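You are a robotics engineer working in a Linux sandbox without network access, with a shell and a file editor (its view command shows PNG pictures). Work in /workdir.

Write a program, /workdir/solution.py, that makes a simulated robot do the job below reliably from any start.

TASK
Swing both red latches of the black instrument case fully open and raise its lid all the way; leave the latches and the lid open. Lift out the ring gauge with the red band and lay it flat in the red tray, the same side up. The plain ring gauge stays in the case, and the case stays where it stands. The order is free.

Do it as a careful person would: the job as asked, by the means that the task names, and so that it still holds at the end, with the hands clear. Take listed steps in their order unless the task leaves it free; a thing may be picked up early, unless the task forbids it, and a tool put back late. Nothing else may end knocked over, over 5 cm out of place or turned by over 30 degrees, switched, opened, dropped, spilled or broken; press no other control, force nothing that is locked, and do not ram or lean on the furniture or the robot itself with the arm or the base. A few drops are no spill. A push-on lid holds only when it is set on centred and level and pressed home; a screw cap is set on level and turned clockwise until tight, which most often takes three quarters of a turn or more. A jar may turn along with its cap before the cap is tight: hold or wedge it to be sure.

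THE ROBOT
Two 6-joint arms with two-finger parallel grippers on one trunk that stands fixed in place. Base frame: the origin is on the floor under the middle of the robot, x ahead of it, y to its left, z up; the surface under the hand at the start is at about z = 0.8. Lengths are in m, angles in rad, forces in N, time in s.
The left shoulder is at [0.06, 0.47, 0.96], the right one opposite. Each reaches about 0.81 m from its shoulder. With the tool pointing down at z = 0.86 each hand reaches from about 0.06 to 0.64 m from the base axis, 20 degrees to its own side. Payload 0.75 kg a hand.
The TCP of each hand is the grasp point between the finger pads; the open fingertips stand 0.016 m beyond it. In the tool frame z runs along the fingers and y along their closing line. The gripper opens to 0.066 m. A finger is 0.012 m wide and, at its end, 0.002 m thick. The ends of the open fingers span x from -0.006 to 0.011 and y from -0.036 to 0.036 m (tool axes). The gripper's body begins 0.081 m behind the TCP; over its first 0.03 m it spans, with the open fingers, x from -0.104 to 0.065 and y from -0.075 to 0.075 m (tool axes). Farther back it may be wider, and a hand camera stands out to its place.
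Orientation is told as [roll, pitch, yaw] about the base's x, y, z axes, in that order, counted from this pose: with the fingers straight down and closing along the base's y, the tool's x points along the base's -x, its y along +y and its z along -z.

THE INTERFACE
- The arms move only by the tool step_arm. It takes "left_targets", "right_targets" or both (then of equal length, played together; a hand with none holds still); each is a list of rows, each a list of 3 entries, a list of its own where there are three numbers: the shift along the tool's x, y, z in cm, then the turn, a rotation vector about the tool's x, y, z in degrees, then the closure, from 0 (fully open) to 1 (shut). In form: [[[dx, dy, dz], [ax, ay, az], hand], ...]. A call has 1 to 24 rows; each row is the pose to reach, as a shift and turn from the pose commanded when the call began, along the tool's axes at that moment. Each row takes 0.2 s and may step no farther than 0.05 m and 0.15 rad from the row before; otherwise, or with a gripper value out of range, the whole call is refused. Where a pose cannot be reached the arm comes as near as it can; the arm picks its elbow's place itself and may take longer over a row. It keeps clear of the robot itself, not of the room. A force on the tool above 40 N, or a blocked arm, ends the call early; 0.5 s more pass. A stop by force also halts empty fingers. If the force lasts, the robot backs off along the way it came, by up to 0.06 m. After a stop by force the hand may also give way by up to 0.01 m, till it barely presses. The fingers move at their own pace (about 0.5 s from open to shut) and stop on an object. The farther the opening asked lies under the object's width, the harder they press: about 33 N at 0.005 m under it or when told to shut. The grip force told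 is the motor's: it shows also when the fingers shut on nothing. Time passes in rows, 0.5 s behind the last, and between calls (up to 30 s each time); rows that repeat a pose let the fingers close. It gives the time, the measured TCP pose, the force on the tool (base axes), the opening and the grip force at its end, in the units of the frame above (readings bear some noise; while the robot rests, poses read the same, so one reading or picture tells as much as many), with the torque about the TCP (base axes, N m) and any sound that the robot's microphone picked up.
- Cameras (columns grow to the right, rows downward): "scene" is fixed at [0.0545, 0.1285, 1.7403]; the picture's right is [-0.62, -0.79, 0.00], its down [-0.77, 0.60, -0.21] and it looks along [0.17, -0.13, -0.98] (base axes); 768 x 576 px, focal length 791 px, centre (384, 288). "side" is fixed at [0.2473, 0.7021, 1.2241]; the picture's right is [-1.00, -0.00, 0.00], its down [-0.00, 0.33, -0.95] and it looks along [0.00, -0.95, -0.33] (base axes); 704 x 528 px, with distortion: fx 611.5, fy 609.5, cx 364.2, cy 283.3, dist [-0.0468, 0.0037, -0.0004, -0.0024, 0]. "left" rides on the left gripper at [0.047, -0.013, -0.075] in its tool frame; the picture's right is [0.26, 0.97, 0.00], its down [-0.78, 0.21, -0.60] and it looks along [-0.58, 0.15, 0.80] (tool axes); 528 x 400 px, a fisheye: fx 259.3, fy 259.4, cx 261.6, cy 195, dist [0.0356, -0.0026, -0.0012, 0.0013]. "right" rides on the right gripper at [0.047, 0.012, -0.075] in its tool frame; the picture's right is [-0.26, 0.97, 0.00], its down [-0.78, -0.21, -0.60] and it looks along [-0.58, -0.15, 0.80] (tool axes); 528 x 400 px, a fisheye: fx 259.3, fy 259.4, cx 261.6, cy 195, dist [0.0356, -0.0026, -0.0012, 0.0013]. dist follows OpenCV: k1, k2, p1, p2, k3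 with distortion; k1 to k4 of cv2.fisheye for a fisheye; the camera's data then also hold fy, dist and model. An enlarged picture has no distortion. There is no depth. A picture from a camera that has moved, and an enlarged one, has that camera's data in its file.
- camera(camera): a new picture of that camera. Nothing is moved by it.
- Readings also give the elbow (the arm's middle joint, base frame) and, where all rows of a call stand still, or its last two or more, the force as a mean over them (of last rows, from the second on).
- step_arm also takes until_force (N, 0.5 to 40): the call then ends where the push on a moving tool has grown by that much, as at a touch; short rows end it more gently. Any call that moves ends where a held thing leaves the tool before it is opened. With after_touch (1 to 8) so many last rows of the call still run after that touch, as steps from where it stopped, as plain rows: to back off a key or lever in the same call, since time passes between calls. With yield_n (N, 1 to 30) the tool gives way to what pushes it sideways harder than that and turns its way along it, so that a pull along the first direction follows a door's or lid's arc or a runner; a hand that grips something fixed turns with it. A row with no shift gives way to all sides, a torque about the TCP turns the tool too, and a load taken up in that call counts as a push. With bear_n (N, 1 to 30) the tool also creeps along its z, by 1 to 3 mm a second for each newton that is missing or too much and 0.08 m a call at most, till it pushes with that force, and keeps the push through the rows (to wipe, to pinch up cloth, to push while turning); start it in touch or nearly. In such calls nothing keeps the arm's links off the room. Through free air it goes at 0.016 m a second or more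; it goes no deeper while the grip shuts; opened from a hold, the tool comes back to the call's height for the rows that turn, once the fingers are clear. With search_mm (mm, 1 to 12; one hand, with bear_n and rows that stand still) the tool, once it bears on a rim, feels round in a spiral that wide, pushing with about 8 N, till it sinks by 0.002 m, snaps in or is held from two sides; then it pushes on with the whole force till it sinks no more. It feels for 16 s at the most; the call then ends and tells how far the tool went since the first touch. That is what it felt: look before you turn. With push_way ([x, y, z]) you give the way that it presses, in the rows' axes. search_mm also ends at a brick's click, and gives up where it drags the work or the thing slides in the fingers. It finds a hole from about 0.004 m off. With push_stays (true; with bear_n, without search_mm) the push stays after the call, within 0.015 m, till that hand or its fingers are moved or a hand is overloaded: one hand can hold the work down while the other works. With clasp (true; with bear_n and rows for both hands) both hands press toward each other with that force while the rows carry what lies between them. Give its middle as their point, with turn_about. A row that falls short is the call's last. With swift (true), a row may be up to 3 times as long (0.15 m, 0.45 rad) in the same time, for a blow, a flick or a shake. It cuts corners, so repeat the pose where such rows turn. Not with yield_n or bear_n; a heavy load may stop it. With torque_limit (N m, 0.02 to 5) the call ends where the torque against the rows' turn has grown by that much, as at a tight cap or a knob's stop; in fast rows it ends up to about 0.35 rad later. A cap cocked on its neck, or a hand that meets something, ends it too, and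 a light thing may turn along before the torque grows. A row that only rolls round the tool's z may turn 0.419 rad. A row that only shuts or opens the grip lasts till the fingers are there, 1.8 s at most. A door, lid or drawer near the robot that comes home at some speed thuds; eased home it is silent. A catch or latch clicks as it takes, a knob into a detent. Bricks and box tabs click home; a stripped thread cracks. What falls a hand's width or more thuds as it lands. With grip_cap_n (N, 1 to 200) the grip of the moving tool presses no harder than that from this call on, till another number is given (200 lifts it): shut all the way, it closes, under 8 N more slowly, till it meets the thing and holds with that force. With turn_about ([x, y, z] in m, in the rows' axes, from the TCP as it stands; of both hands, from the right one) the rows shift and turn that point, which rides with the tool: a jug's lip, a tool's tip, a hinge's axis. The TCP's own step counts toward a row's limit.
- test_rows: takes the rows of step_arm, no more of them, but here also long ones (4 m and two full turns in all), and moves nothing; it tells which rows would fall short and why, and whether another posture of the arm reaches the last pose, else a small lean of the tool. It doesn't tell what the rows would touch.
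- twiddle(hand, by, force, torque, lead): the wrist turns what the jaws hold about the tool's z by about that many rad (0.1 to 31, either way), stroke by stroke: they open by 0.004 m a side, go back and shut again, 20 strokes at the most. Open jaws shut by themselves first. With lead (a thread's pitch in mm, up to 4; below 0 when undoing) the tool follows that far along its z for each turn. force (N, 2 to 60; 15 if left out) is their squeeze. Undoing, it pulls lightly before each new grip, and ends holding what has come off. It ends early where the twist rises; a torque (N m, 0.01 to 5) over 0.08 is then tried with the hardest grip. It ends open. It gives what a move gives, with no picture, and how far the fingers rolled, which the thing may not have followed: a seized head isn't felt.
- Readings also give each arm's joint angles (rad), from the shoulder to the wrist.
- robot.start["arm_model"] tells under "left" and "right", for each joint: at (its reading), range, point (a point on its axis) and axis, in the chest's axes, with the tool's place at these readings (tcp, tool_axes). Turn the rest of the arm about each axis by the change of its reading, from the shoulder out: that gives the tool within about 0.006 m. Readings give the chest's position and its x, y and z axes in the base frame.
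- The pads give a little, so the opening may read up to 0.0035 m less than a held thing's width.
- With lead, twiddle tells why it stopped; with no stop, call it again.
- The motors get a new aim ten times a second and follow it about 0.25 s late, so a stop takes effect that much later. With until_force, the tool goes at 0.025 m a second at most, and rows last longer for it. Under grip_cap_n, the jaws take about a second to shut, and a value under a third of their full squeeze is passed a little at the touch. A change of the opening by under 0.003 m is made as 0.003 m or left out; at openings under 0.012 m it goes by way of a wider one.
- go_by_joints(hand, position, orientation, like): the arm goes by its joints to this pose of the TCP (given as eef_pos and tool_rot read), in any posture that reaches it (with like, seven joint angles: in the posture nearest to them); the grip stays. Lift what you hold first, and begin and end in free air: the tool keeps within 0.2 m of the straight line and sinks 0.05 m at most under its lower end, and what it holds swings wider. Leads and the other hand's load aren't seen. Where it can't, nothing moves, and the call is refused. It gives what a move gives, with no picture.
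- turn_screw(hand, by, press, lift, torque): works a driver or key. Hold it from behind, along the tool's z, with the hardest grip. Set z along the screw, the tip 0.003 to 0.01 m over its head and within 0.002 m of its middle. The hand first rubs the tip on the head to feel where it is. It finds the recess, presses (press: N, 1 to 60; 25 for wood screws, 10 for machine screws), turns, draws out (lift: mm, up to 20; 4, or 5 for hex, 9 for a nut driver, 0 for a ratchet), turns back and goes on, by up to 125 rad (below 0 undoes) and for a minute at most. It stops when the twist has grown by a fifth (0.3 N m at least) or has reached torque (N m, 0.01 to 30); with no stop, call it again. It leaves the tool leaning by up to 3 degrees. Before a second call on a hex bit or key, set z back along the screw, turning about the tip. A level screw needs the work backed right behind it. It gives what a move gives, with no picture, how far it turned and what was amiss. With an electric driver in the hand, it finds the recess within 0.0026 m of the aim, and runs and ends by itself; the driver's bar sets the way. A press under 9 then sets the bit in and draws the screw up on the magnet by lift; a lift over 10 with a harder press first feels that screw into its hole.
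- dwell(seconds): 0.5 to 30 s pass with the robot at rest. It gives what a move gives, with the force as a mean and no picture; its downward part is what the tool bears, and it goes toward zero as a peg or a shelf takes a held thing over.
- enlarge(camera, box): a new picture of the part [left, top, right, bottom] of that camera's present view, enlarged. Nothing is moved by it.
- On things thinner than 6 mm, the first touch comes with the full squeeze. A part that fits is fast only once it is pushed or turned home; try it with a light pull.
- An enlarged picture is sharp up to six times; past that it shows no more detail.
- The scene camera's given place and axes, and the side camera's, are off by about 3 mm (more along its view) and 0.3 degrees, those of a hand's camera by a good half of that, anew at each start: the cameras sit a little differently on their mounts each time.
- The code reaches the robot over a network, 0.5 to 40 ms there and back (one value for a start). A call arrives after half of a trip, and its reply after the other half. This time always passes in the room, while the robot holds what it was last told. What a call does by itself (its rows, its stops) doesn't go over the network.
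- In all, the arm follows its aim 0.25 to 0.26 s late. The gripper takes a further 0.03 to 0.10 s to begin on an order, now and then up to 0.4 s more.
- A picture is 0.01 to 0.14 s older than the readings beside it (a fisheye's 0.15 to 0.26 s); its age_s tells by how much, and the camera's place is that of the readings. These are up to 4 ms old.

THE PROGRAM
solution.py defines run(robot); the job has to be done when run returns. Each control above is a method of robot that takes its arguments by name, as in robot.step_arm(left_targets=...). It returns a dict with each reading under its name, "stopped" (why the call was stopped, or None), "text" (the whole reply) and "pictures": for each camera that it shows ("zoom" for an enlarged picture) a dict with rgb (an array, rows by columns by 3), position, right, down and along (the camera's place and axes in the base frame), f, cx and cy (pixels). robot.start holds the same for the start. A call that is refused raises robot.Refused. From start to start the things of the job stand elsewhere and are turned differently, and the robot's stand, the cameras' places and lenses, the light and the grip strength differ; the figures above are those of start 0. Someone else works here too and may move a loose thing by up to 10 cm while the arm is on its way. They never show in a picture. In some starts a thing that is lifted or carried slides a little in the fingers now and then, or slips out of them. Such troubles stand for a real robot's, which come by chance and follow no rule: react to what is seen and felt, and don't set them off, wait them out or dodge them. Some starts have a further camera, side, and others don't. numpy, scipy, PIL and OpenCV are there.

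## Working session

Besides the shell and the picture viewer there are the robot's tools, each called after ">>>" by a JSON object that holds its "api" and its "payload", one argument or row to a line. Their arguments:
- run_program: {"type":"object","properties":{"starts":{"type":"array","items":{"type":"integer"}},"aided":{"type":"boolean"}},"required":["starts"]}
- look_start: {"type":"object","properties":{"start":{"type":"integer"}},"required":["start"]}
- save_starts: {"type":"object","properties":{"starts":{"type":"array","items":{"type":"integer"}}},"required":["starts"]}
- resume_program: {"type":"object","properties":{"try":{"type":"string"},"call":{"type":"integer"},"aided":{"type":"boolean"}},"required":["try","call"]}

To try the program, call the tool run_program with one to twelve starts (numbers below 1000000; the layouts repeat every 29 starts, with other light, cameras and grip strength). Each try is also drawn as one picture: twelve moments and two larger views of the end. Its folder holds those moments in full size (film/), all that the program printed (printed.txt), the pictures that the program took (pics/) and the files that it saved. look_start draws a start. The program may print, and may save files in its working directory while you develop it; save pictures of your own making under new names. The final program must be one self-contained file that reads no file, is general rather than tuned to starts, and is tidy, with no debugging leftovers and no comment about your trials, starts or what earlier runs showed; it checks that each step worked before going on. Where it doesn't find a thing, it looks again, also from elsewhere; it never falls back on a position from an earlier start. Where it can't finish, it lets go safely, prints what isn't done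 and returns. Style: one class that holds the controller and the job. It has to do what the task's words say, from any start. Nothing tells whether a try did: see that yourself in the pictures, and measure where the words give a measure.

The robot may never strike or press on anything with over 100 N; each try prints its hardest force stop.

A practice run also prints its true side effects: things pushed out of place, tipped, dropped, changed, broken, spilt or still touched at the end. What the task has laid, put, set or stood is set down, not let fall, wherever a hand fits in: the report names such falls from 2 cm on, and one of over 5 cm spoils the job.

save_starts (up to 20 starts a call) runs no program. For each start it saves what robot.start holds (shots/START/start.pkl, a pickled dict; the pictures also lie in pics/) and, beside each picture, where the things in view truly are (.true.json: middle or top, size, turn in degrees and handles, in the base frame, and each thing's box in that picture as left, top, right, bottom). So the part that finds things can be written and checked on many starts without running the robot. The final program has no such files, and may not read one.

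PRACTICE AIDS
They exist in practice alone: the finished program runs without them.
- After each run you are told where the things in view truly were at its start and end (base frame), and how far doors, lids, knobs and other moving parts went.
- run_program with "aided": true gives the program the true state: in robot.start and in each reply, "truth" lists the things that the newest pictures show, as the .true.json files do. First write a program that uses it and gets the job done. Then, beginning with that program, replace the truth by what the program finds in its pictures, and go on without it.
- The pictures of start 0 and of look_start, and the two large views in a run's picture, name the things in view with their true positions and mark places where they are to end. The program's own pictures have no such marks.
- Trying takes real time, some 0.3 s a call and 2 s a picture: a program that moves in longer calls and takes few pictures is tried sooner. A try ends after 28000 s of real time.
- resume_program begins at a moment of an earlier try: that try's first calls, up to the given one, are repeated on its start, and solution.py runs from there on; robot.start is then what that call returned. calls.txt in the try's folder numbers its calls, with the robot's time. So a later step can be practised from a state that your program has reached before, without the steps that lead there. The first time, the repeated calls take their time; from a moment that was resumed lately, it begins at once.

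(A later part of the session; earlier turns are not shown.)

```bash
cd /workdir && cut -c1-200 runs/031_start82/calls.txt | head -270
```

```text
1 2.9 s step_arm
2 6.0 s step_arm
3 6.1 s camera
4 9.4 s go_by_joints
5 9.5 s camera
6 10.9 s step_arm
7 12.6 s step_arm
8 12.6 s camera
9 12.7 s enlarge
10 14.6 s step_arm
11 14.6 s camera
12 14.7 s enlarge
13 16.6 s step_arm
14 17.5 s step_arm
15 19.5 s step_arm
16 23.1 s step_arm
17 26.1 s step_arm
18 27.6 s step_arm
19 27.7 s camera
20 27.8 s enlarge
21 29.8 s step_arm
22 30.8 s step_arm
23 31.7 s step_arm
24 34.9 s step_arm
25 36.6 s step_arm
26 38.2 s step_arm
27 38.2 s camera
28 38.3 s enlarge
29 40.2 s step_arm
30 41.5 s step_arm
31 44.9 s go_by_joints
32 48.2 s go_by_joints
33 48.2 s camera
34 49.6 s step_arm
35 51.4 s step_arm
36 51.4 s camera
37 51.5 s enlarge
38 53.5 s step_arm
39 53.6 s camera
40 53.7 s enlarge
41 55.4 s step_arm
42 56.3 s step_arm
43 57.2 s step_arm
44 58.2 s step_arm
45 60.1 s step_arm
46 63.7 s step_arm
47 66.6 s step_arm
48 68.2 s step_arm
49 68.2 s camera
50 68.3 s enlarge
51 70.4 s step_arm
52 73.6 s step_arm
53 75.3 s step_arm
54 76.9 s step_arm
55 76.9 s camera
56 77.0 s enlarge
57 79.0 s step_arm
58 80.3 s step_arm
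59 83.6 s go_by_joints
60 88.0 s step_arm
61 88.9 s step_arm
62 89.0 s camera
63 89.1 s enlarge
64 91.6 s step_arm
65 92.5 s step_arm
66 92.5 s camera
67 92.6 s enlarge
68 94.1 s step_arm
69 94.2 s camera
70 94.2 s enlarge
71 95.7 s step_arm
72 96.7 s step_arm
73 97.8 s step_arm
74 101.2 s step_arm
75 102.3 s step_arm
76 104.2 s step_arm
77 107.6 s step_arm
78 108.5 s step_arm
79 110.5 s step_arm
80 115.9 s step_arm
81 116.6 s step_arm
82 118.4 s step_arm
83 121.1 s step_arm
84 122.0 s step_arm
85 122.1 s camera
86 122.2 s enlarge
87 125.1 s step_arm
88 126.0 s step_arm
89 128.6 s step_arm
90 130.1 s step_arm
91 132.9 s step_arm
92 133.8 s step_arm
93 133.8 s camera
94 133.9 s enlarge
95 137.0 s step_arm
96 139.6 s step_arm
97 141.3 s step_arm
98 144.3 s step_arm
99 145.2 s step_arm
100 145.3 s camera
101 145.3 s enlarge
102 147.4 s step_arm
103 150.6 s step_arm
104 150.6 s camera
105 156.1 s step_arm
106 157.0 s step_arm
107 157.1 s camera
108 157.1 s enlarge
109 158.8 s step_arm
110 162.5 s step_arm
111 167.7 s step_arm
112 168.7 s step_arm
113 168.7 s camera
114 168.8 s enlarge
115 170.6 s step_arm
116 171.6 s step_arm
117 173.7 s step_arm
118 174.8 s step_arm
119 177.0 s step_arm
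120 179.4 s step_arm
121 180.2 s go_by_joints
122 181.2 s step_arm
123 182.5 s step_arm
124 184.4 s step_arm
125 186.2 s step_arm
126 189.6 s step_arm
127 189.6 s camera
128 194.5 s step_arm
129 195.5 s step_arm
130 195.5 s camera
131 195.6 s enlarge
132 197.5 s step_arm
133 200.8 s step_arm
134 205.8 s step_arm
135 206.8 s step_arm
136 206.8 s camera
137 206.8 s enlarge
138 208.7 s step_arm
139 212.4 s step_arm
140 217.4 s step_arm
141 218.4 s step_arm
142 218.4 s camera
143 218.5 s enlarge
144 220.0 s step_arm
145 221.0 s step_arm
146 221.0 s camera
147 221.1 s enlarge
148 222.7 s step_arm
149 223.6 s step_arm
150 223.6 s camera
151 223.7 s enlarge
152 225.0 s step_arm
153 226.0 s step_arm
154 226.0 s camera
155 226.0 s enlarge
156 228.1 s step_arm
157 230.9 s step_arm
158 231.8 s step_arm
159 231.8 s camera
160 231.9 s enlarge
161 234.5 s step_arm
162 235.5 s step_arm
163 235.5 s camera
164 235.5 s enlarge
165 237.0 s step_arm
166 237.9 s step_arm
167 238.0 s camera
168 238.0 s enlarge
169 239.6 s step_arm
170 239.6 s camera
171 239.7 s enlarge
172 240.9 s step_arm
173 241.9 s step_arm
174 241.9 s camera
175 242.0 s enlarge
176 244.1 s step_arm
177 246.5 s step_arm
178 247.4 s step_arm
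179 247.4 s camera
180 247.5 s enlarge
181 250.1 s step_arm
182 251.1 s step_arm
183 251.1 s camera
184 251.1 s enlarge
185 252.6 s step_arm
186 253.5 s step_arm
187 253.6 s camera
188 253.6 s enlarge
189 255.2 s step_arm
190 256.1 s step_arm
191 256.1 s camera
192 256.2 s enlarge
193 257.5 s step_arm
194 258.4 s step_arm
195 258.5 s camera
196 258.5 s enlarge
197 260.6 s step_arm
198 263.0 s step_arm
199 263.9 s step_arm
200 264.0 s camera
201 264.0 s enlarge
202 265.9 s step_arm
203 269.4 s step_arm
204 274.8 s step_arm
205 275.8 s step_arm
206 276.7 s step_arm
207 276.7 s camera
208 276.7 s enlarge
209 278.4 s step_arm
210 279.3 s step_arm
211 280.2 s step_arm
212 281.2 s step_arm
213 283.3 s step_arm
214 284.5 s step_arm
215 286.6 s step_arm
216 287.6 s step_arm
217 289.3 s step_arm
218 291.1 s step_arm
219 293.2 s step_arm
220 294.2 s step_arm
221 295.1 s step_arm
222 297.0 s step_arm
223 299.2 s step_arm
224 303.1 s step_arm
225 303.2 s camera
226 308.7 s step_arm
227 309.6 s step_arm
228 309.6 s camera
229 309.7 s enlarge
230 311.4 s step_arm
231 315.2 s step_arm
232 320.5 s step_arm
233 321.5 s step_arm
234 321.5 s camera
235 321.6 s enlarge
236 323.1 s step_arm
237 325.3 s step_arm
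238 326.4 s step_arm
239 328.6 s step_arm
240 329.5 s step_arm
241 332.3 s step_arm
242 335.4 s step_arm
243 335.5 s camera
244 335.9 s camera
245 337.7 s step_arm
246 339.8 s step_arm
247 340.7 s step_arm
248 341.9 s step_arm
249 343.8 s step_arm
250 346.0 s step_arm
251 348.7 s step_arm
252 348.8 s camera
```

View /workdir/runs/031_start82/film.png

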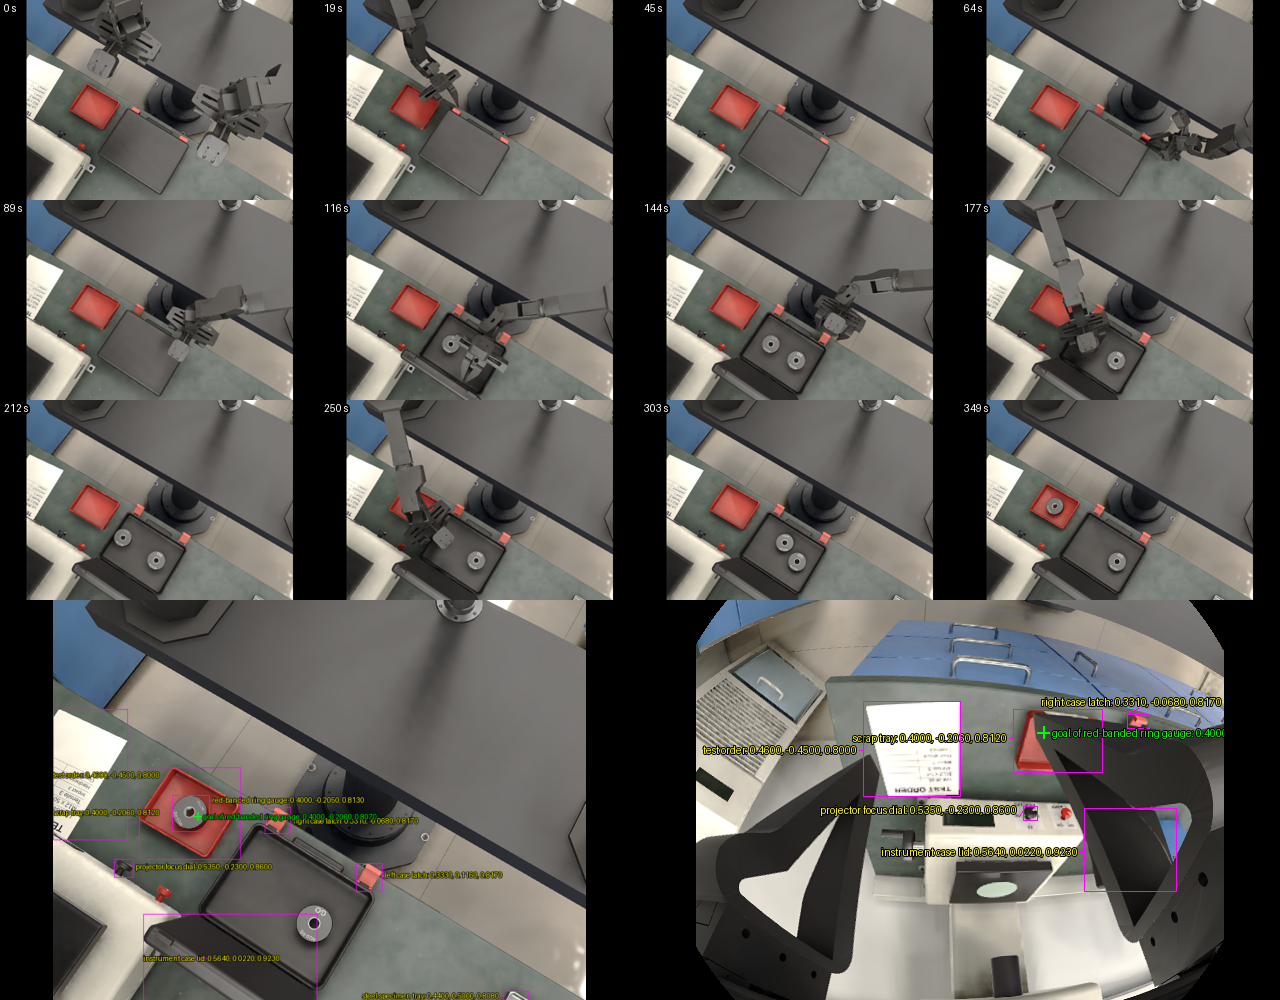

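```bash
cd /workdir && ls runs/031_start82/pics | grep -v json | tr '\n' ' '; ls runs/031_start82/film; cat dev/harness.py
```

```text
000_left.png 000_right.png 000_scene.png 000_side.png 004_scene.png 006_right.png 010_right.png 011_zoom.png 013_right.png 014_zoom.png 023_right.png 024_zoom.png 033_right.png 034_zoom.png 040_left.png 044_left.png 045_zoom.png 047_left.png 048_zoom.png 059_left.png 060_zoom.png 067_left.png 068_zoom.png 076_left.png 077_zoom.png 080_left.png 081_zoom.png 084_left.png 085_zoom.png 104_left.png 105_zoom.png 113_left.png 114_zoom.png 122_left.png 123_zoom.png 126_scene.png 129_left.png 130_zoom.png 137_right.png 138_zoom.png 153_scene.png 156_right.png 157_zoom.png 163_left.png 164_zoom.png 170_right.png 171_zoom.png 174_right.png 175_zoom.png 178_right.png 179_zoom.png 183_right.png 184_zoom.png 188_right.png 189_zoom.png 193_right.png 194_zoom.png 197_right.png 198_zoom.png 200_right.png 201_zoom.png 204_right.png 205_zoom.png 209_right.png 210_zoom.png 214_right.png 215_zoom.png 218_right.png 219_zoom.png 222_right.png 223_zoom.png 226_right.png 227_zoom.png 232_right.png 233_zoom.png 239_left.png 240_zoom.png 259_scene.png 262_left.png 263_zoom.png 269_right.png 270_zoom.png 278_scene.png 279_right.png 287_scene.png 00_0s.png
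01_19s.png
02_45s.png
03_64s.png
04_89s.png
05_116s.png
06_144s.png
07_177s.png
08_212s.png
09_250s.png
10_303s.png
11_349s.png


# ======================= dev harness (not part of the final program) =======================
import copy, pickle, functools, traceback, sys
class _Spy:
    def __init__(s, robot):
        s.r = robot; s.start = robot.start; s.Refused = robot.Refused; s.log = []; s.kept = []; s.T = {}; s.n = 0; s.f = open('dev.txt', 'w'); s.T0 = {}
        s.eat(robot.start); s.last = ''
    def eat(s, r):
        for t in r.get('truth', []) or []:
            s.T[t['name']] = t; s.T0.setdefault(t['name'], t)
    def tline(s):
        T, T0 = s.T, s.T0; o = []
        for n, k in (('left case latch', 'L'), ('right case latch', 'R')):
            if n in T:
                d = np.round((np.array(T[n]['pivot']) - T0[n]['pivot']) * 1000).astype(int)
                o.append(f"{k}{T[n]['now']:.0f}({d[0]},{d[1]},{d[2]})")
        if 'instrument case lid' in T: o.append(f"lid{T['instrument case lid']['now']:.1f}")
        for n, k in (('red-banded ring gauge', 'ring'), ('scrap tray', 'tray')):
            if n in T and (k == 'ring' and T.get('instrument case lid', {}).get('now', 0) > 90 or T[n]['centre'] != T0[n]['centre']): o.append(f"{k}{T[n]['centre']}t{T[n].get('tilt')}".replace(' ', ''))
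        return ' '.join(o)
    def say(s, *a):
        print(s.n, *a, file=s.f, flush=True)
    def __getattr__(s, name):
        f = getattr(s.r, name)
        def g(**kw):
            r = f(**kw); s.n += 1; s.eat(r)
            s.log.append(dict(n=s.n, name=name, kw=kw, r={k: v for k, v in r.items() if k not in ('pictures', 'text', 'truth')}, T=dict(s.T)))
            if name == 'go_by_joints': s.say('joints', kw['hand'], np.round(kw['like'], 2).tolist(), r[kw['hand'] + '_joint angles'], r['stopped'])
            if name == 'step_arm':
                h = 'left' if 'left_targets' in kw else 'right'
                j = s.job; j.now = r; p = j.pose(h)[0]
                s.say('   .', h[0], len(kw[h + '_targets']), np.round(p * 1000).astype(int).tolist(), 'e', np.round((j.aim(h)[0] - p) * 1000, 1).tolist(), 'w', r[h + '_width'], s.tline(), *[v for k, v in r.items() if 'sound' in k or 'heard' in k])
                if r['stopped']: s.say('STOPPED', r['stopped'])
                if 'out of reach' in r['text']: s.say('SHORT', [v for k, v in r.items() if 'reach' in k])
            return r
        return g
def _fmt(x):
    if isinstance(x, np.ndarray) and x.size == 3 and abs(x).max() > 1.5: return str(x.round(3).tolist())
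    if isinstance(x, np.ndarray): return str(np.round(x * 1000, 1).tolist()) if x.size <= 3 else ('M' + str(np.round(Rotation.from_matrix(x).as_euler('yxz', degrees=True), 1).tolist()) if x.shape == (3, 3) else 'A')
    if isinstance(x, (tuple, list)): return '(' + ','.join(map(_fmt, x)) + ')'
    if isinstance(x, dict): return '' if 'rgb' in x else '{' + ','.join(map(_fmt, x.values())) + '}'
    if isinstance(x, float): return f'{x:.3f}'
    return str(x)
_WATCH = 'find_case fit_latch sight_latch pinch_keeper pry_latch sweep_latch lift_lid lid_angle fit_ring fit_tray take_ring set_down follow_tray deliver_ring shows_disc choose_grasp'.split()
_KEEP = 'fit_latch fit_ring fit_tray shows_disc'.split()
def _wrap(name):
    f = getattr(CaseJob, name)
    @functools.wraps(f)
    def g(self, *a, **k):
        if name in _KEEP: self.last = 0
        r = f(self, *a, **k); s = self.robot
        if name in _KEEP: s.kept.append(dict(name=name, n=s.n, args=a, result=r, T=dict(s.T), state={k: copy.deepcopy(getattr(self, k)) for k in ('estimate', 'case_origin', 'latch_angle', 'latch_touched', 'tray', 'load', 'now', 'aim_joints')}))
        extra = {'find_case': lambda: (self.case_origin, self.case_yaw), 'sight_latch': lambda: (self.pivot(a[1]), np.degrees(self.offsets(a[0])).round(1).tolist().__str__(), self.latch_angle[a[1]]), 'calibrate': lambda: self.camera_error[a[0]], 'fit_ring': lambda: getattr(self, 'last', ''), 'shows_disc': lambda: str(np.array(getattr(self, 'last', 0), float) * 1000), 'fit_tray': lambda: _fmt(getattr(self, 'last', '')) + str([s.T.get('scrap tray', {}).get(k) for k in ('centre', 'yaw')])}.get(name, lambda: '')()
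        s.say(name, *[x for x in a if isinstance(x, str)], '->', _fmt(r).replace(' ', ''), _fmt(extra).replace(' ', ''), '|', s.tline())
        return r
    setattr(CaseJob, name, g)
for _n in _WATCH:
    if hasattr(CaseJob, _n): _wrap(_n)
def run(robot):
    spy = _Spy(robot)
    try: spy.job = CaseJob(spy); spy.job.run()
    except Exception: spy.say('EXC', traceback.format_exc()); print('EXC', traceback.format_exc()[-300:])
    pickle.dump(spy.log, open('log.pkl', 'wb'))
    pickle.dump(spy.kept, open('kept.pkl', 'wb'))
```

```bash
cd /workdir && sed -n 1,620p solution.py
```

```text
"""Open the instrument case and move the red-banded ring gauge into the red tray."""
import contextlib
import itertools

import cv2
import numpy as np
from scipy.ndimage import map_coordinates
from scipy.optimize import least_squares, minimize
from scipy.spatial.transform import Rotation

MM = 0.001
UP = np.array([0.0, 0.0, 1.0])
HANDS = ("left", "right")
SIDE = {"left": 1, "right": -1}

# The robot. Points on the fingers are given in the tool's axes.
JOINTS = [0, 1, 3, 4, 5, 6]
# How far each joint trails its order while it turns back or on; the shoulder more for each metre of reach.
JOINT_LAG = np.radians([[-0.15, -0.4, -0.7, -0.05, -0.2, -0.1], [0.15, 0.4, 0.15, 0.05, 0.1, 0.1]])
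SHOULDER_LAG = np.radians([-3.5, -1.0])
JOINT_STIFFNESS = np.array([43, 265, 227, 11, 37, 10])
POINTING_DOWN = np.diag([-1.0, 1.0, -1.0])
ARM_REACH = 0.597
EASY_REACH = 0.52
BLOCKED = 0.018
WRIST_TO_TCP = 0.2
OPENING = 0.066
NOSE = np.array([-1.6, 0, 16]) * MM
HEEL = np.array([7.7, 0, 16]) * MM
PAD = np.array([3, 0, 9]) * MM
FINGER_EDGES = np.array([[[14.07, 11.09, -10], [7.66, 4.19, 15.88]],
                         [[7.66, 0, 15.88], [-1.64, 0, 16.02]],
                         [[-1.64, 0, 16.02], [-10.46, 2.3, -10]]]) * MM

# The case. Its origin lies between the latch pivots; x points to the hinge, y to the left.
BENCH_Z = 0.8
PIVOT_Z = BENCH_Z + 0.019
WALL_Z = BENCH_Z + 0.036
LATCH_SPACING = 0.184
LATCH_OPEN = 80
KEEPER_WIDTH = 0.024
CASE_MIDDLE = np.array([94, 0, 0]) * MM
CASE_SIZE = np.array([180, 240]) * MM
HINGE = np.array([184, 0, 17]) * MM
LID_OPEN = 100

# The ring gauge, whose band runs round its middle, and the tray.
RING_RADIUS = 0.03
RING_HEIGHT = 0.018
BAND_RADIUS = 0.0303
RING_WEIGHT = 3.5
BAND_Z = BENCH_Z + 0.014
CARRY_Z = WALL_Z + 0.021
FROM_BEHIND, FROM_ABOVE = (0.022, 0.012), (0.006, 0.018)
TRAY_SIZE = np.array([140, 110]) * MM
TRAY_RIM_Z = BENCH_Z + 0.025


class CaseJob:
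    """Controller for the two arms and their cameras, and the job done with them."""

    def __init__(self, robot):
        self.robot = robot
        self.now = robot.start
        self.model = robot.start["arm_model"]
        self.chest = np.array(robot.start["chest position"])
        self.sent = {hand: self.reading(hand) for hand in HANDS}
        self.aim_joints = {hand: self.joints(hand) for hand in HANDS}
        self.lag = {hand: JOINT_LAG.copy() for hand in HANDS}
        self.sense = {hand: np.ones(6, int) for hand in HANDS}
        self.closure = dict.fromkeys(HANDS, 0.0)
        self.load = dict.fromkeys(HANDS, 0.0)
        self.sideways = dict.fromkeys(HANDS, False)
        self.finger_views = {hand: [] for hand in HANDS}
        self.finger_votes = dict.fromkeys(HANDS, 0.0)
        self.camera_error = {hand: np.zeros(3) for hand in HANDS}
        # What the looks at the latches refine: both arms' joint offsets, and the case's x, y and yaw.
        self.estimate = np.zeros(15)
        self.spread = np.diag(np.r_[np.full(12, np.radians(1.5)), np.ones(3)] ** 2)
        self.case_origin = np.zeros(3)
        self.latch_shape = self.latch_parts()
        self.latch_angle = dict.fromkeys(HANDS, 0.0)
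        self.latch_touched = dict.fromkeys(HANDS, False)
        self.tray = np.zeros(3)
        self.hand_shape = self.hand_points()
        self.held_axis = -UP
        self.undone = ["the left latch", "the right latch", "the lid", "the ring gauge"]

    # ------------------------------------------------------------------ geometry

    @staticmethod
    def turn(axis, degrees):
        return Rotation.from_euler(axis, degrees, degrees=True).as_matrix()

    def tool(self, lean, yaw):
        """Tool axes with the fingers leaning forward from straight down, heading along yaw."""
        return self.turn("z", yaw) @ self.turn("y", -lean) @ POINTING_DOWN

    @property
    def case_yaw(self):
        return np.degrees(self.estimate[14])

    def case_axes(self, pitch=0.0):
        return self.turn("z", self.case_yaw) @ self.turn("y", pitch)

    def on_case(self, point):
        return self.case_origin + self.case_axes() @ point

    def pivot(self, side):
        return self.on_case([0, SIDE[side] * LATCH_SPACING / 2, 0])

    @staticmethod
    def other(hand):
        return HANDS[hand == "left"]

    def shoulder(self, hand):
        return self.chest + self.model[hand]["point"][1]

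    def bearing(self, hand, point):
        """The heading from the shoulder to the point, in degrees."""
        return np.degrees(np.arctan2(*(point - self.shoulder(hand))[1::-1]))

    def stretch(self, hand, position, axes):
        """Distance from shoulder to wrist that a tool pose needs."""
        return np.linalg.norm(position - WRIST_TO_TCP * axes[:, 2] - self.shoulder(hand))

    def nearer_hand(self, point):
        return min(HANDS, key=lambda hand: np.linalg.norm(point - self.shoulder(hand)))

    # ------------------------------------------------------------------ the arms

    def forward(self, hand, joints):
        """TCP, tool axes and Jacobian at these joint angles."""
        model = self.model[hand]
        frame, origin, ways, points = np.eye(3), self.chest, [], []
        for index, angle in zip(JOINTS, joints):
            axis, point = np.array(model["axis"][index]), np.array(model["point"][index])
            ways.append(frame @ axis)
            points.append(origin + frame @ point)
            frame = frame @ cv2.Rodrigues(axis / np.linalg.norm(axis) * (angle - model["at"][index]))[0]
            origin = points[-1] - frame @ point
        position = origin + frame @ model["tcp"]
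        axes = Rotation.from_matrix(frame @ np.transpose(model["tool_axes"])).as_matrix()
        return position, axes, np.hstack([np.cross(ways, position - points), ways]).T

    def inverse(self, hand, position, axes, joints):
        """Joint angles near the given ones that bring the tool as near to the pose as can be."""
        low, high = np.array(self.model[hand]["range"])[JOINTS].T
        for _ in range(12):
            here, frame, jacobian = self.forward(hand, joints)
            error = np.r_[position - here, Rotation.from_matrix(axes @ frame.T).as_rotvec()]
            if np.linalg.norm(error) < 2e-5:
                break
            step = np.linalg.solve(jacobian.T @ jacobian + 1e-4 * np.eye(6), jacobian.T @ error)
            joints = np.clip(joints + step / max(1, np.abs(step).max() / 0.2), low + 0.06, high - 0.06)
        return joints

    def offsets(self, hand):
        first = 6 * HANDS.index(hand)
        return self.estimate[first:first + 6]

    def reading(self, hand):
        axes = Rotation.from_euler("xyz", self.now[hand + "_tool_rot"]).as_matrix() @ POINTING_DOWN
        return np.array(self.now[hand + "_eef_pos"]), axes

    def joints(self, hand):
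        return self.inverse(hand, *self.reading(hand), np.array(self.now[hand + "_joint angles"])[JOINTS])

    def pose(self, hand):
        """Where the tool is: its reading, corrected for the joint offsets."""
        return self.forward(hand, self.joints(hand) + self.offsets(hand))[:2]

    def aim(self, hand):
        """Where the tool is meant to be."""
        return self.forward(hand, self.aim_joints[hand] + self.offsets(hand))[:2]

    def trailing(self, hand):
        return np.linalg.norm(self.aim(hand)[0] - self.pose(hand)[0])

    def width(self, hand):
        return self.now[hand + "_width"]

    @staticmethod
    def line(start, end, step, most_turn):
        """Evenly spaced poses after start, up to end."""
        spin = Rotation.from_matrix(end[1] @ start[1].T).as_rotvec()
        count = int(max(np.linalg.norm(end[0] - start[0]) / step, np.linalg.norm(spin) / most_turn)) + 1
        return [(start[0] + share * (end[0] - start[0]), Rotation.from_rotvec(share * spin).as_matrix() @ start[1])
                for share in np.arange(1, count + 1) / count]

    def command(self, hand):
        """The pose to order so that each joint, trailing by its friction and its load, rests at its aim."""
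        joints, sense = self.aim_joints[hand], self.sense[hand]
        levers = self.forward(hand, joints)[2][2]
        lead = self.lag[hand][sense, range(6)] + self.load[hand] * levers / JOINT_STIFFNESS
        lead[1] += SHOULDER_LAG[sense[1]] * abs(levers[1])
        return self.forward(hand, joints + lead)[:2]

    def send(self, hand, commands):
        """Order the poses one after another; false if the robot stopped or fell short on the way."""
        poses = [self.sent[hand]]
        for pose in commands:
            poses += self.line(poses[-1], pose, 0.048, 0.145)
        poses = poses[1:] + poses[-1:]
        for first in range(0, len(poses), 24):
            part = poses[first:first + 24]
            origin, frame = self.sent[hand]
            rows = [[(100 * frame.T @ (position - origin)).tolist(),
                     Rotation.from_matrix(frame.T @ axes).as_rotvec(degrees=True).tolist(),
                     self.closure[hand]] for position, axes in part]
            self.now = self.robot.step_arm(**{hand + "_targets": rows})
            self.sent[hand] = part[-1]
            if self.now["stopped"] or "out of reach" in self.now["text"]:
                self.resume(hand)
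                return False
        return True

    def send_joints(self, hand, joints):
        """Order a pose outright, by its joint angles; false if the robot stopped on the way."""
        position, axes = self.forward(hand, joints)[:2]
        self.now = self.robot.go_by_joints(
            hand=hand, position=position.tolist(), like=np.insert(joints, 2, 0).tolist(),
            orientation=Rotation.from_matrix(axes @ POINTING_DOWN).as_euler("xyz").tolist())
        self.sent[hand] = self.reading(hand) if self.now["stopped"] else (position, axes)
        self.aim_joints[hand] = self.joints(hand) if self.now["stopped"] else joints
        return not self.now["stopped"]

    def resume(self, hand):
        """After a stop, order the pose that the hand has, so that further rows count from a known one."""
        self.sent[hand] = self.reading(hand)
        self.aim_joints[hand] = self.joints(hand)
        self.lag[hand] = JOINT_LAG.copy()
        with contextlib.suppress(self.robot.Refused):
            self.send_joints(hand, self.joints(hand))

    def play(self, hand, poses):
        """Run the tool through the poses."""
        commands = []
        for position, axes in poses:
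            before = self.aim_joints[hand]
            after = self.inverse(hand, position, axes, before + self.offsets(hand)) - self.offsets(hand)
            self.sense[hand] = np.where(abs(after - before) > 5e-4, after > before, self.sense[hand])
            self.aim_joints[hand] = after
            commands.append(self.command(hand))
        return self.send(hand, commands)

    def move(self, hand, position, axes, step=0.025):
        """Go along a straight line, slowing down at its end; the tool's heading keeps pace with the waist."""
        poses = [self.aim(hand)] + self.line(self.aim(hand), (position, axes), step, 0.11)
        bearings = np.array([self.bearing(hand, place) for place, _ in poses])
        leads = bearings - np.linspace(bearings[0], bearings[-1], len(poses))
        poses = [(place, self.turn("z", lead) @ frame) for (place, frame), lead in zip(poses, leads)]
        return self.play(hand, poses[1:-1] + self.line(poses[-2], poses[-1], step / 2.5, 0.045))

    def shift(self, hand, offset, step=0.015):
        position, axes = self.aim(hand)
        return self.move(hand, position + offset, axes, step)

    def settle(self, hand, rounds, tolerance=0.9 * MM):
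        """Learn how far each joint trails and close the gap to the aim; false if something is in the way."""
        for _ in range(rounds):
            if self.trailing(hand) < tolerance:
                break
            if self.trailing(hand) > BLOCKED:
                return False
            error = self.aim_joints[hand] - self.joints(hand)
            self.lag[hand][self.sense[hand], range(6)] += 0.8 * error
            self.lag[hand] = np.clip(self.lag[hand], JOINT_LAG - 0.025, JOINT_LAG + 0.025)
            self.sense[hand] = np.where(abs(error) > 1e-3, error > 0, self.sense[hand])
            if not self.send(hand, [self.command(hand)]):
                return False
        return True

    def go(self, hand, position, axes, rounds=1, step=0.025):
        return self.move(hand, position, axes, step) and self.settle(hand, rounds)

    def swing(self, hand, centre, degrees, step=4):
        """Turn the hand rigidly about the line through centre along the case's y."""
        position, axes = self.aim(hand)
        count = int(abs(degrees) / step) + 1
        turns = [self.case_axes(degrees * k / count) @ self.case_axes().T for k in range(1, count + 1)]
        return self.play(hand, [(centre + turn @ (position - centre), turn @ axes) for turn in turns])

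    def grip(self, hand, closure):
        self.closure[hand] = closure
        self.send(hand, [self.sent[hand]])
        return self.width(hand)

    def change_posture(self, hand, position, axes, sideways):
        """Go by the joints to a pose, with the wrist bent up to reach sideways or else bent down."""
        joints = np.r_[self.aim_joints[hand][:3], [-1, -0.7, 0.7] if sideways else [0, 1.5, 0]]
        for _ in range(4):
            joints = self.inverse(hand, position, axes, joints)
        if not self.send_joints(hand, joints - self.offsets(hand)):
            raise RuntimeError(f"the {hand} arm was stopped on its way")
        self.sideways[hand] = sideways

    def sideways_stand(self, hand):
        """A pose in free air from which the hand can reach sideways with its wrist bent up."""
        return np.array([0.29, 0.14 * SIDE[hand], 1.0]), self.tool(75, -70 * SIDE[hand])

    def park(self, hand):
        """Draw the empty hand back over the gap in front of the bench, on its own side."""
        position, axes = self.aim(hand)
        rest = np.array([0.22, 0.42 * SIDE[hand], 1.1]), self.tool(10, -20 * SIDE[hand])
        if np.linalg.norm(position - rest[0]) < 0.04:
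            return
        self.closure[hand] = 0.0
        if self.sideways[hand]:
            stand, axes = self.sideways_stand(hand)
            self.move(hand, np.r_[position[:2], 0.96], axes)
            self.move(hand, stand, axes, 0.035)
            self.change_posture(hand, *rest, False)
            return
        if position[2] < 0.95:
            self.move(hand, np.array([position[0] - 0.04, position[1], 0.97]), axes)
        self.move(hand, *rest, 0.035)

    # ------------------------------------------------------------------ cameras

    @staticmethod
    def project(view, points):
        offsets = np.atleast_2d(points) - view["position"]
        x, y, z = offsets @ view["right"], offsets @ view["down"], offsets @ view["along"]
        if view.get("model") == "fisheye":
            radius = np.hypot(x, y) + 1e-12
            angle = np.arctan2(radius, z)
            scale = angle * np.polyval([*view["dist"][::-1], 1], angle ** 2) / radius
< truncated lines 329-361 >
...: axes @ read_axes.T @ view[key] for key in ("right", "down", "along")})
        return view

    def look(self, camera):
        picture = self.robot.camera(camera=camera)["pictures"][camera]
        if camera in HANDS and self.width(camera) > OPENING - 2 * MM and len(self.finger_views[camera]) < 10:
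            self.calibrate(camera, picture)
        return self.corrected(camera, picture)

    def enlarge(self, camera, view, point, half):
        """An enlarged picture round the point, which the given view shows."""
        rows, columns = view["rgb"].shape[:2]
        u, v = np.clip(self.project(view, point)[0], half, [columns - half, rows - half]).astype(int).tolist()
        reply = self.robot.enlarge(camera=camera, box=[u - half, v - half, u + half, v + half])
        return self.corrected(camera, reply["pictures"]["zoom"])

    def calibrate(self, hand, picture):
        """Find how the hand's camera sits on its mount from the finger edges that it sees."""
        position, axes = self.reading(hand)
        points, along = [], []
        for side, (start, end) in itertools.product((-1, 1), FINGER_EDGES):
            for share in np.linspace(0.12, 0.9, 14 if abs(end[2] - start[2]) > 0.01 else 8):
                point = start + share * (end - start) + [0, self.width(hand) / 2, 0]
                points.append(position + axes @ (point * [1, side, 1]))
                along.append(axes @ ((end - start) * [1, side, 1]))
        points = np.array(points)
        ways = (self.project(picture, points + 0.03 * np.array(along)) - self.project(picture, points)) @ [1, 1j]
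        slopes = np.gradient(cv2.GaussianBlur(picture["rgb"].mean(2, dtype=np.float32), (0, 0), 0.8))

        def score(errors):
            moved = points + (np.atleast_2d(errors) * MM @ axes.T)[:, None]
            where = self.project(picture, moved.reshape(-1, 3)).T[::-1]
            down, right = (map_coordinates(slope, where, order=1).reshape(-1, len(points)) for slope in slopes)
            slope = (right + 1j * down) * abs(ways) / ways
            return np.log1p(np.maximum(abs(slope.imag) - 2 * abs(slope.real), 0) / 2).mean(1)

        grid = np.array(list(itertools.product(range(-7, 8), repeat=3)), float)
        self.finger_views[hand].append(score)
        self.finger_votes[hand] = self.finger_votes[hand] + score(grid)
        best = grid[np.argmax(self.finger_votes[hand])]
        fit = minimize(lambda error: -sum(view(error)[0] for view in self.finger_views[hand]), best,
                       method="Nelder-Mead",
                       options=dict(xatol=0.03, fatol=1e-3, initial_simplex=best + 0.6 * np.eye(4, 3)))
        self.camera_error[hand] = fit.x * MM

    def lookouts(self):
        """Pictures of the bench from one place after another, with the arms out of the way."""
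        for hand in HANDS:
            self.park(hand)
        yield self.look("scene")
        for y, hand in itertools.product((0.2, 0.0), HANDS):
            self.move(hand, np.array([0.22, y * SIDE[hand], 1.03]), self.tool(0, 0))
            view = self.look(hand)
            self.park(hand)
            yield view

    @staticmethod
    def redness(view):
        image = cv2.GaussianBlur(view["rgb"].astype(np.float32), (0, 0), 0.7)
        excess = image[..., 0] - image[..., 1:].max(2)
        return excess, (excess > 35) & (excess > 0.3 * image[..., 0])

    def red_patches(self, view, least):
        """Outlines of the red patches with at least so many pixels."""
        excess, mask = self.redness(view)
        _, labels, stats, _ = cv2.connectedComponentsWithStats(mask.astype(np.uint8))
        outlines = []
        for label in np.flatnonzero(stats[1:, 4] >= least) + 1:
            x, y, wide, high, _ = stats[label]
            corner = np.maximum([x - 4, y - 4], 0)
            window = np.s_[corner[1]:y + high + 4, corner[0]:x + wide + 4]
            patch = labels[window] == label
            values = excess[window] / np.percentile(excess[window][patch], 70)
            fine = cv2.resize(values * cv2.dilate(patch.astype(np.uint8), np.ones((5, 5))), None, fx=4, fy=4) > 0.52
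            contours, _ = cv2.findContours(fine.astype(np.uint8), cv2.RETR_EXTERNAL, cv2.CHAIN_APPROX_SIMPLE)
            areas = np.array([cv2.contourArea(contour) for contour in contours])
            outline = np.vstack(list(itertools.compress(contours, areas >= 0.12 * areas.max())))
            outlines.append((outline[:, 0] + 0.5) / 4 - 0.5 + corner)
        return outlines

    # ------------------------------------------------------------------ the case

    @staticmethod
    def latch_parts():
        """Points that span the plate, the hook and the pin of a shut latch, from its pivot."""
        ball = np.array([way for way in itertools.product((-1, 0, 1), repeat=3) if any(way)], float)
        ball /= np.linalg.norm(ball, axis=1, keepdims=True)
        plate = np.array(list(itertools.product((-6.2, -4.6), (-12.3, 12.3), (-2.35, 33.1))))
        hook = list(itertools.product((-6.2, 4), (-14, 14), (27.4, 34.85)))
        pin = [(3.4 * np.cos(angle), y, 3.4 * np.sin(angle))
               for angle in np.arange(12) * np.pi / 6 for y in (-13.9, 13.9)]
        return [np.reshape(part, (-1, 3)) * MM for part in (plate[:, None] + 1.7 * ball, hook, pin)]

    def latch_middle(self, side):
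        """The middle of a latch as it now stands, from its pivot."""
        return self.case_axes(-self.latch_angle[side]) @ np.array([-3, 0, 18]) * MM

    def latch_pair(self, view):
        """The case's x, y and yaw from two latch-sized red patches that stand as its latches do."""
        spots = []
        for outline in self.red_patches(view, 25):
            spot = {}
            for side in HANDS:
                middle = self.latch_middle(side)
                flat = self.on_level(view, outline, PIVOT_Z + middle[2])
                spot[side] = (flat.min(0) + flat.max(0)) / 2 - middle
            if 0.018 < np.ptp(flat, axis=0).max() < 0.08:
                spots.append(spot)
        best, least = None, 16
        for left, right in itertools.permutations(spots, 2):
            span = left["left"] - right["right"]
            yaw = np.arctan2(-span[0], span[1])
            cost = ((np.linalg.norm(span) - LATCH_SPACING) / 0.005) ** 2 + (yaw / 0.19) ** 2
            if cost < least:
                best, least = np.r_[(left["left"] + right["right"])[:2] / 2, yaw], cost
        return best

    def find_case(self):
        for view in self.lookouts():
            found = self.latch_pair(view)
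            if found is not None:
                self.estimate[12:] = found
                self.spread[12:], self.spread[:, 12:] = 0, 0
                self.doubt_case(*((0.03, 4) if view.get("model") == "fisheye" else (0.008, 0.8)))
                self.case_origin = np.r_[found[:2], PIVOT_Z]
                return
        raise RuntimeError("the case was not found")

    def doubt_case(self, distance, degrees):
        """Allow for the case having shifted and turned by about so much."""
        self.spread[12:, 12:] += np.diag([distance, distance, np.radians(degrees)]) ** 2

    def latch_pixels(self, view, side, guess, points):
        """Where latch points show, for a guess of its shift (mm) and its roll, opening angle and yaw."""
        axes = self.case_axes() @ self.turn("yxz", [-guess[4], guess[3], guess[5]])
        return self.project(view, points @ axes.T + self.pivot(side) + guess[:3] * MM)

    def latch_outline(self, view, side, guess):
        """The latch's shadow in the view, latch points along its outline, and the outline's normals there."""
        shadow, points, normals = np.zeros(view["rgb"].shape[:2], np.uint8), [], []
        for part in self.latch_shape:
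            pixels = self.latch_pixels(view, side, guess, part)
            hull = cv2.convexHull(pixels.astype(np.float32), returnPoints=False)[:, 0]
            cv2.fillConvexPoly(shadow, np.round(pixels[hull]).astype(np.int32), 1)
            for first, second in zip(hull, np.roll(hull, -1)):
                way = pixels[second] - pixels[first]
                count = min(round(np.linalg.norm(way) / 6), 60)
                points += [part[first] + (k + 0.5) / count * (part[second] - part[first]) for k in range(count)]
                normals += [way[::-1] * [1, -1] / np.linalg.norm(way)] * count
        points, normals = np.array(points), np.array(normals)
        outside = self.latch_pixels(view, side, guess, points) + 2.5 * normals
        on_bracket = (abs(points) < [0.0035, 0.0095, 0.0035]).all(1)
        free = (map_coordinates(shadow, outside.T[::-1], order=0) == 0) & ~on_bracket
        return shadow, points[free], normals[free]

    def match_latch(self, view, side, excess, angle):
        """How well a latch opened by this angle covers something red, and a guess of its place there."""
        guess = np.array([0, 0, 0, 0, angle, 0.0])
        shadow = self.latch_outline(view, side, guess)[0][::4, ::4].astype(np.float32)
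        stencil = 2 * shadow - cv2.dilate(shadow, np.ones((9, 9)))
        glare = view["rgb"][::4, ::4, 0] > 240
        evidence = np.clip(excess[::4, ::4] / 50 - 0.5, np.where(glare, 0.1, -0.5), 0.5).astype(np.float32)
        scores = cv2.matchTemplate(np.pad(evidence, 60), stencil, cv2.TM_CCORR)
        _, score, _, place = cv2.minMaxLoc(scores)
        middle = self.pivot(side) + self.latch_middle(side)
        ray = self.rays(view, self.project(view, middle) + 4 * (np.array(place) - 60))[0]
        guess[:3] = (view["position"] + ray * np.linalg.norm(middle - view["position"]) - middle) / MM
        return score, guess

    def snap_latch(self, view, side, excess, guess):
        """Draw the latch's outline onto the edges of the red; gives the share that lies on one, and the fit."""
        bright = cv2.GaussianBlur(view["rgb"][..., 0].astype(np.float32), (0, 0), 0.7)
        for reach in (30, 22, 16, 12, 8, 5, 4):
            _, points, normals = self.latch_outline(view, side, guess)
            steps = np.arange(-reach, reach + 0.1, 0.5)
            probes = self.latch_pixels(view, side, guess, points)[:, None] + steps[:, None] * normals[:, None]

            def sample(image, outward):
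                return map_coordinates(image, (probes + outward * normals[:, None]).T[::-1], order=1, mode="nearest").T

            fall = np.maximum(1.5 * (sample(excess, -1.5) - sample(excess, 1.5)),
                              (sample(bright, -1.5) - sample(bright, 1.5)) * (sample(bright, -5) > 215))
            fall *= 1 - 0.8 * np.tanh(np.maximum(sample(excess, 5), 0) / 50)
            best = np.arange(len(points)), np.argmax(fall * (1 - 0.4 * (steps / reach) ** 2), axis=1)
            edge = fall[best] > 15

            def residuals(x):
                misses = np.sum((self.latch_pixels(view, side, x, points) - probes[best]) * normals, axis=1)
                return np.r_[misses[edge] / (0.5 + reach / 8), x[:3] / 25, x[[3, 5]] / 4, (x[4] - guess[4]) / 20]

            guess = least_squares(residuals, guess, loss="cauchy", max_nfev=12).x
        return np.sum(abs(residuals(guess)[:-6]) < 1.5) / max(len(points), 60), guess

    def fit_latch(self, view, side):
        """Pivot, and roll, opening angle and yaw in the case's axes, of the latch in a close view."""
        excess, _ = self.redness(view)
        angles = range(0, LATCH_OPEN + 1, 10) if self.latch_touched[side] else (-4, 0, 4)
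        matches = [self.match_latch(view, side, excess, angle) for angle in angles]
        best, most = None, 0.65
        for _, guess in sorted(matches, key=lambda match: -match[0]):
            share, fit = self.snap_latch(view, side, excess, guess)
            if share > most and (abs(fit[:5] - [0, 0, 0, 0, LATCH_OPEN / 2]) < [45, 45, 19, 9, 50]).all():
                best, most = (self.pivot(side) + fit[:3] * MM, fit[3:]), share
            if most > 0.93:
                break
        return best

    def sight_latch(self, hand, side):
        """Measure a latch with the hand's camera, and refine the case's place and the joint offsets."""
        view = self.enlarge(hand, self.look(hand), self.pivot(side) + self.latch_middle(side), 80)
        found = self.fit_latch(view, side)
        if found is None:
            return False
        pivot, (roll, angle, yaw) = found
        position, _, jacobian = self.forward(hand, self.joints(hand) + self.offsets(hand))
        sway = np.vstack([jacobian[:3] + np.cross(jacobian[3:].T, pivot - position).T,
                          self.case_axes().T @ jacobian[3:]])
        arm = self.pivot(side) - self.case_origin
        columns = 6 * HANDS.index(hand) + np.arange(6)
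        effect = np.zeros((6, 15))
        effect[:, columns] = -sway
        effect[:2, 12:14], effect[:3, 14], effect[5, 14] = np.eye(2), np.cross(UP, arm), 1
        surprise = np.r_[pivot - arm - [*self.estimate[12:14], PIVOT_Z], np.radians([roll, -angle, yaw])]
        noise = np.diag(np.r_[np.array([0.8, 0.8, 1.2]) * MM,
                              np.radians([0.7, 1000 if self.latch_touched[side] else 1, 0.9])] ** 2)
        if surprise @ np.linalg.solve(effect @ self.spread @ effect.T + noise, surprise) > 35:
            self.doubt_case(0.03, 8)
        gain = self.spread @ effect.T @ np.linalg.inv(effect @ self.spread @ effect.T + noise)
        change = gain @ surprise
        self.estimate = self.estimate + change
        self.spread = self.spread - gain @ effect @ self.spread
        moved = sway @ change[columns]
        self.case_origin = self.case_origin + pivot + moved[:3] - self.pivot(side)
        self.latch_angle[side] = angle - np.degrees(moved[4]) if self.latch_touched[side] else 0.0
        return True

    def beside(self, side, spot, point=NOSE, twist=0):
        """A pose of that side's hand, reaching along the case's front from its end.

        It brings a point of the finger next to the case to a spot given in mm from the latch's
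        pivot, with y toward the case's end; twist rolls the finger's upper edge off the case.
        """
        sign = SIDE[side]
        axes = self.tool(55, self.case_yaw - 70 * sign) @ self.turn("z", sign * twist)
        finger = point + [0, sign * OPENING * (1 - self.closure[side]) / 2, 0]
        return self.pivot(side) + self.case_axes() @ (np.multiply(spot, [1, sign, 1]) * MM) - axes @ finger, axes

    def watch_latch(self, side):
        """Bring that side's hand beside the latch and measure it from above and from its own level."""
        self.closure[side] = 0.0
        if not self.sideways[side]:
            self.park(self.other(side))
            self.park(side)
            stand, axes = self.sideways_stand(side)
            self.change_posture(side, stand, axes, True)
            self.look(side)
            self.move(side, self.beside(side, [0, 45, 130])[0], axes, 0.035)
        self.go(side, *self.beside(side, [0, 45, 60]), 0)
        return self.sight_latch(side, side)
```

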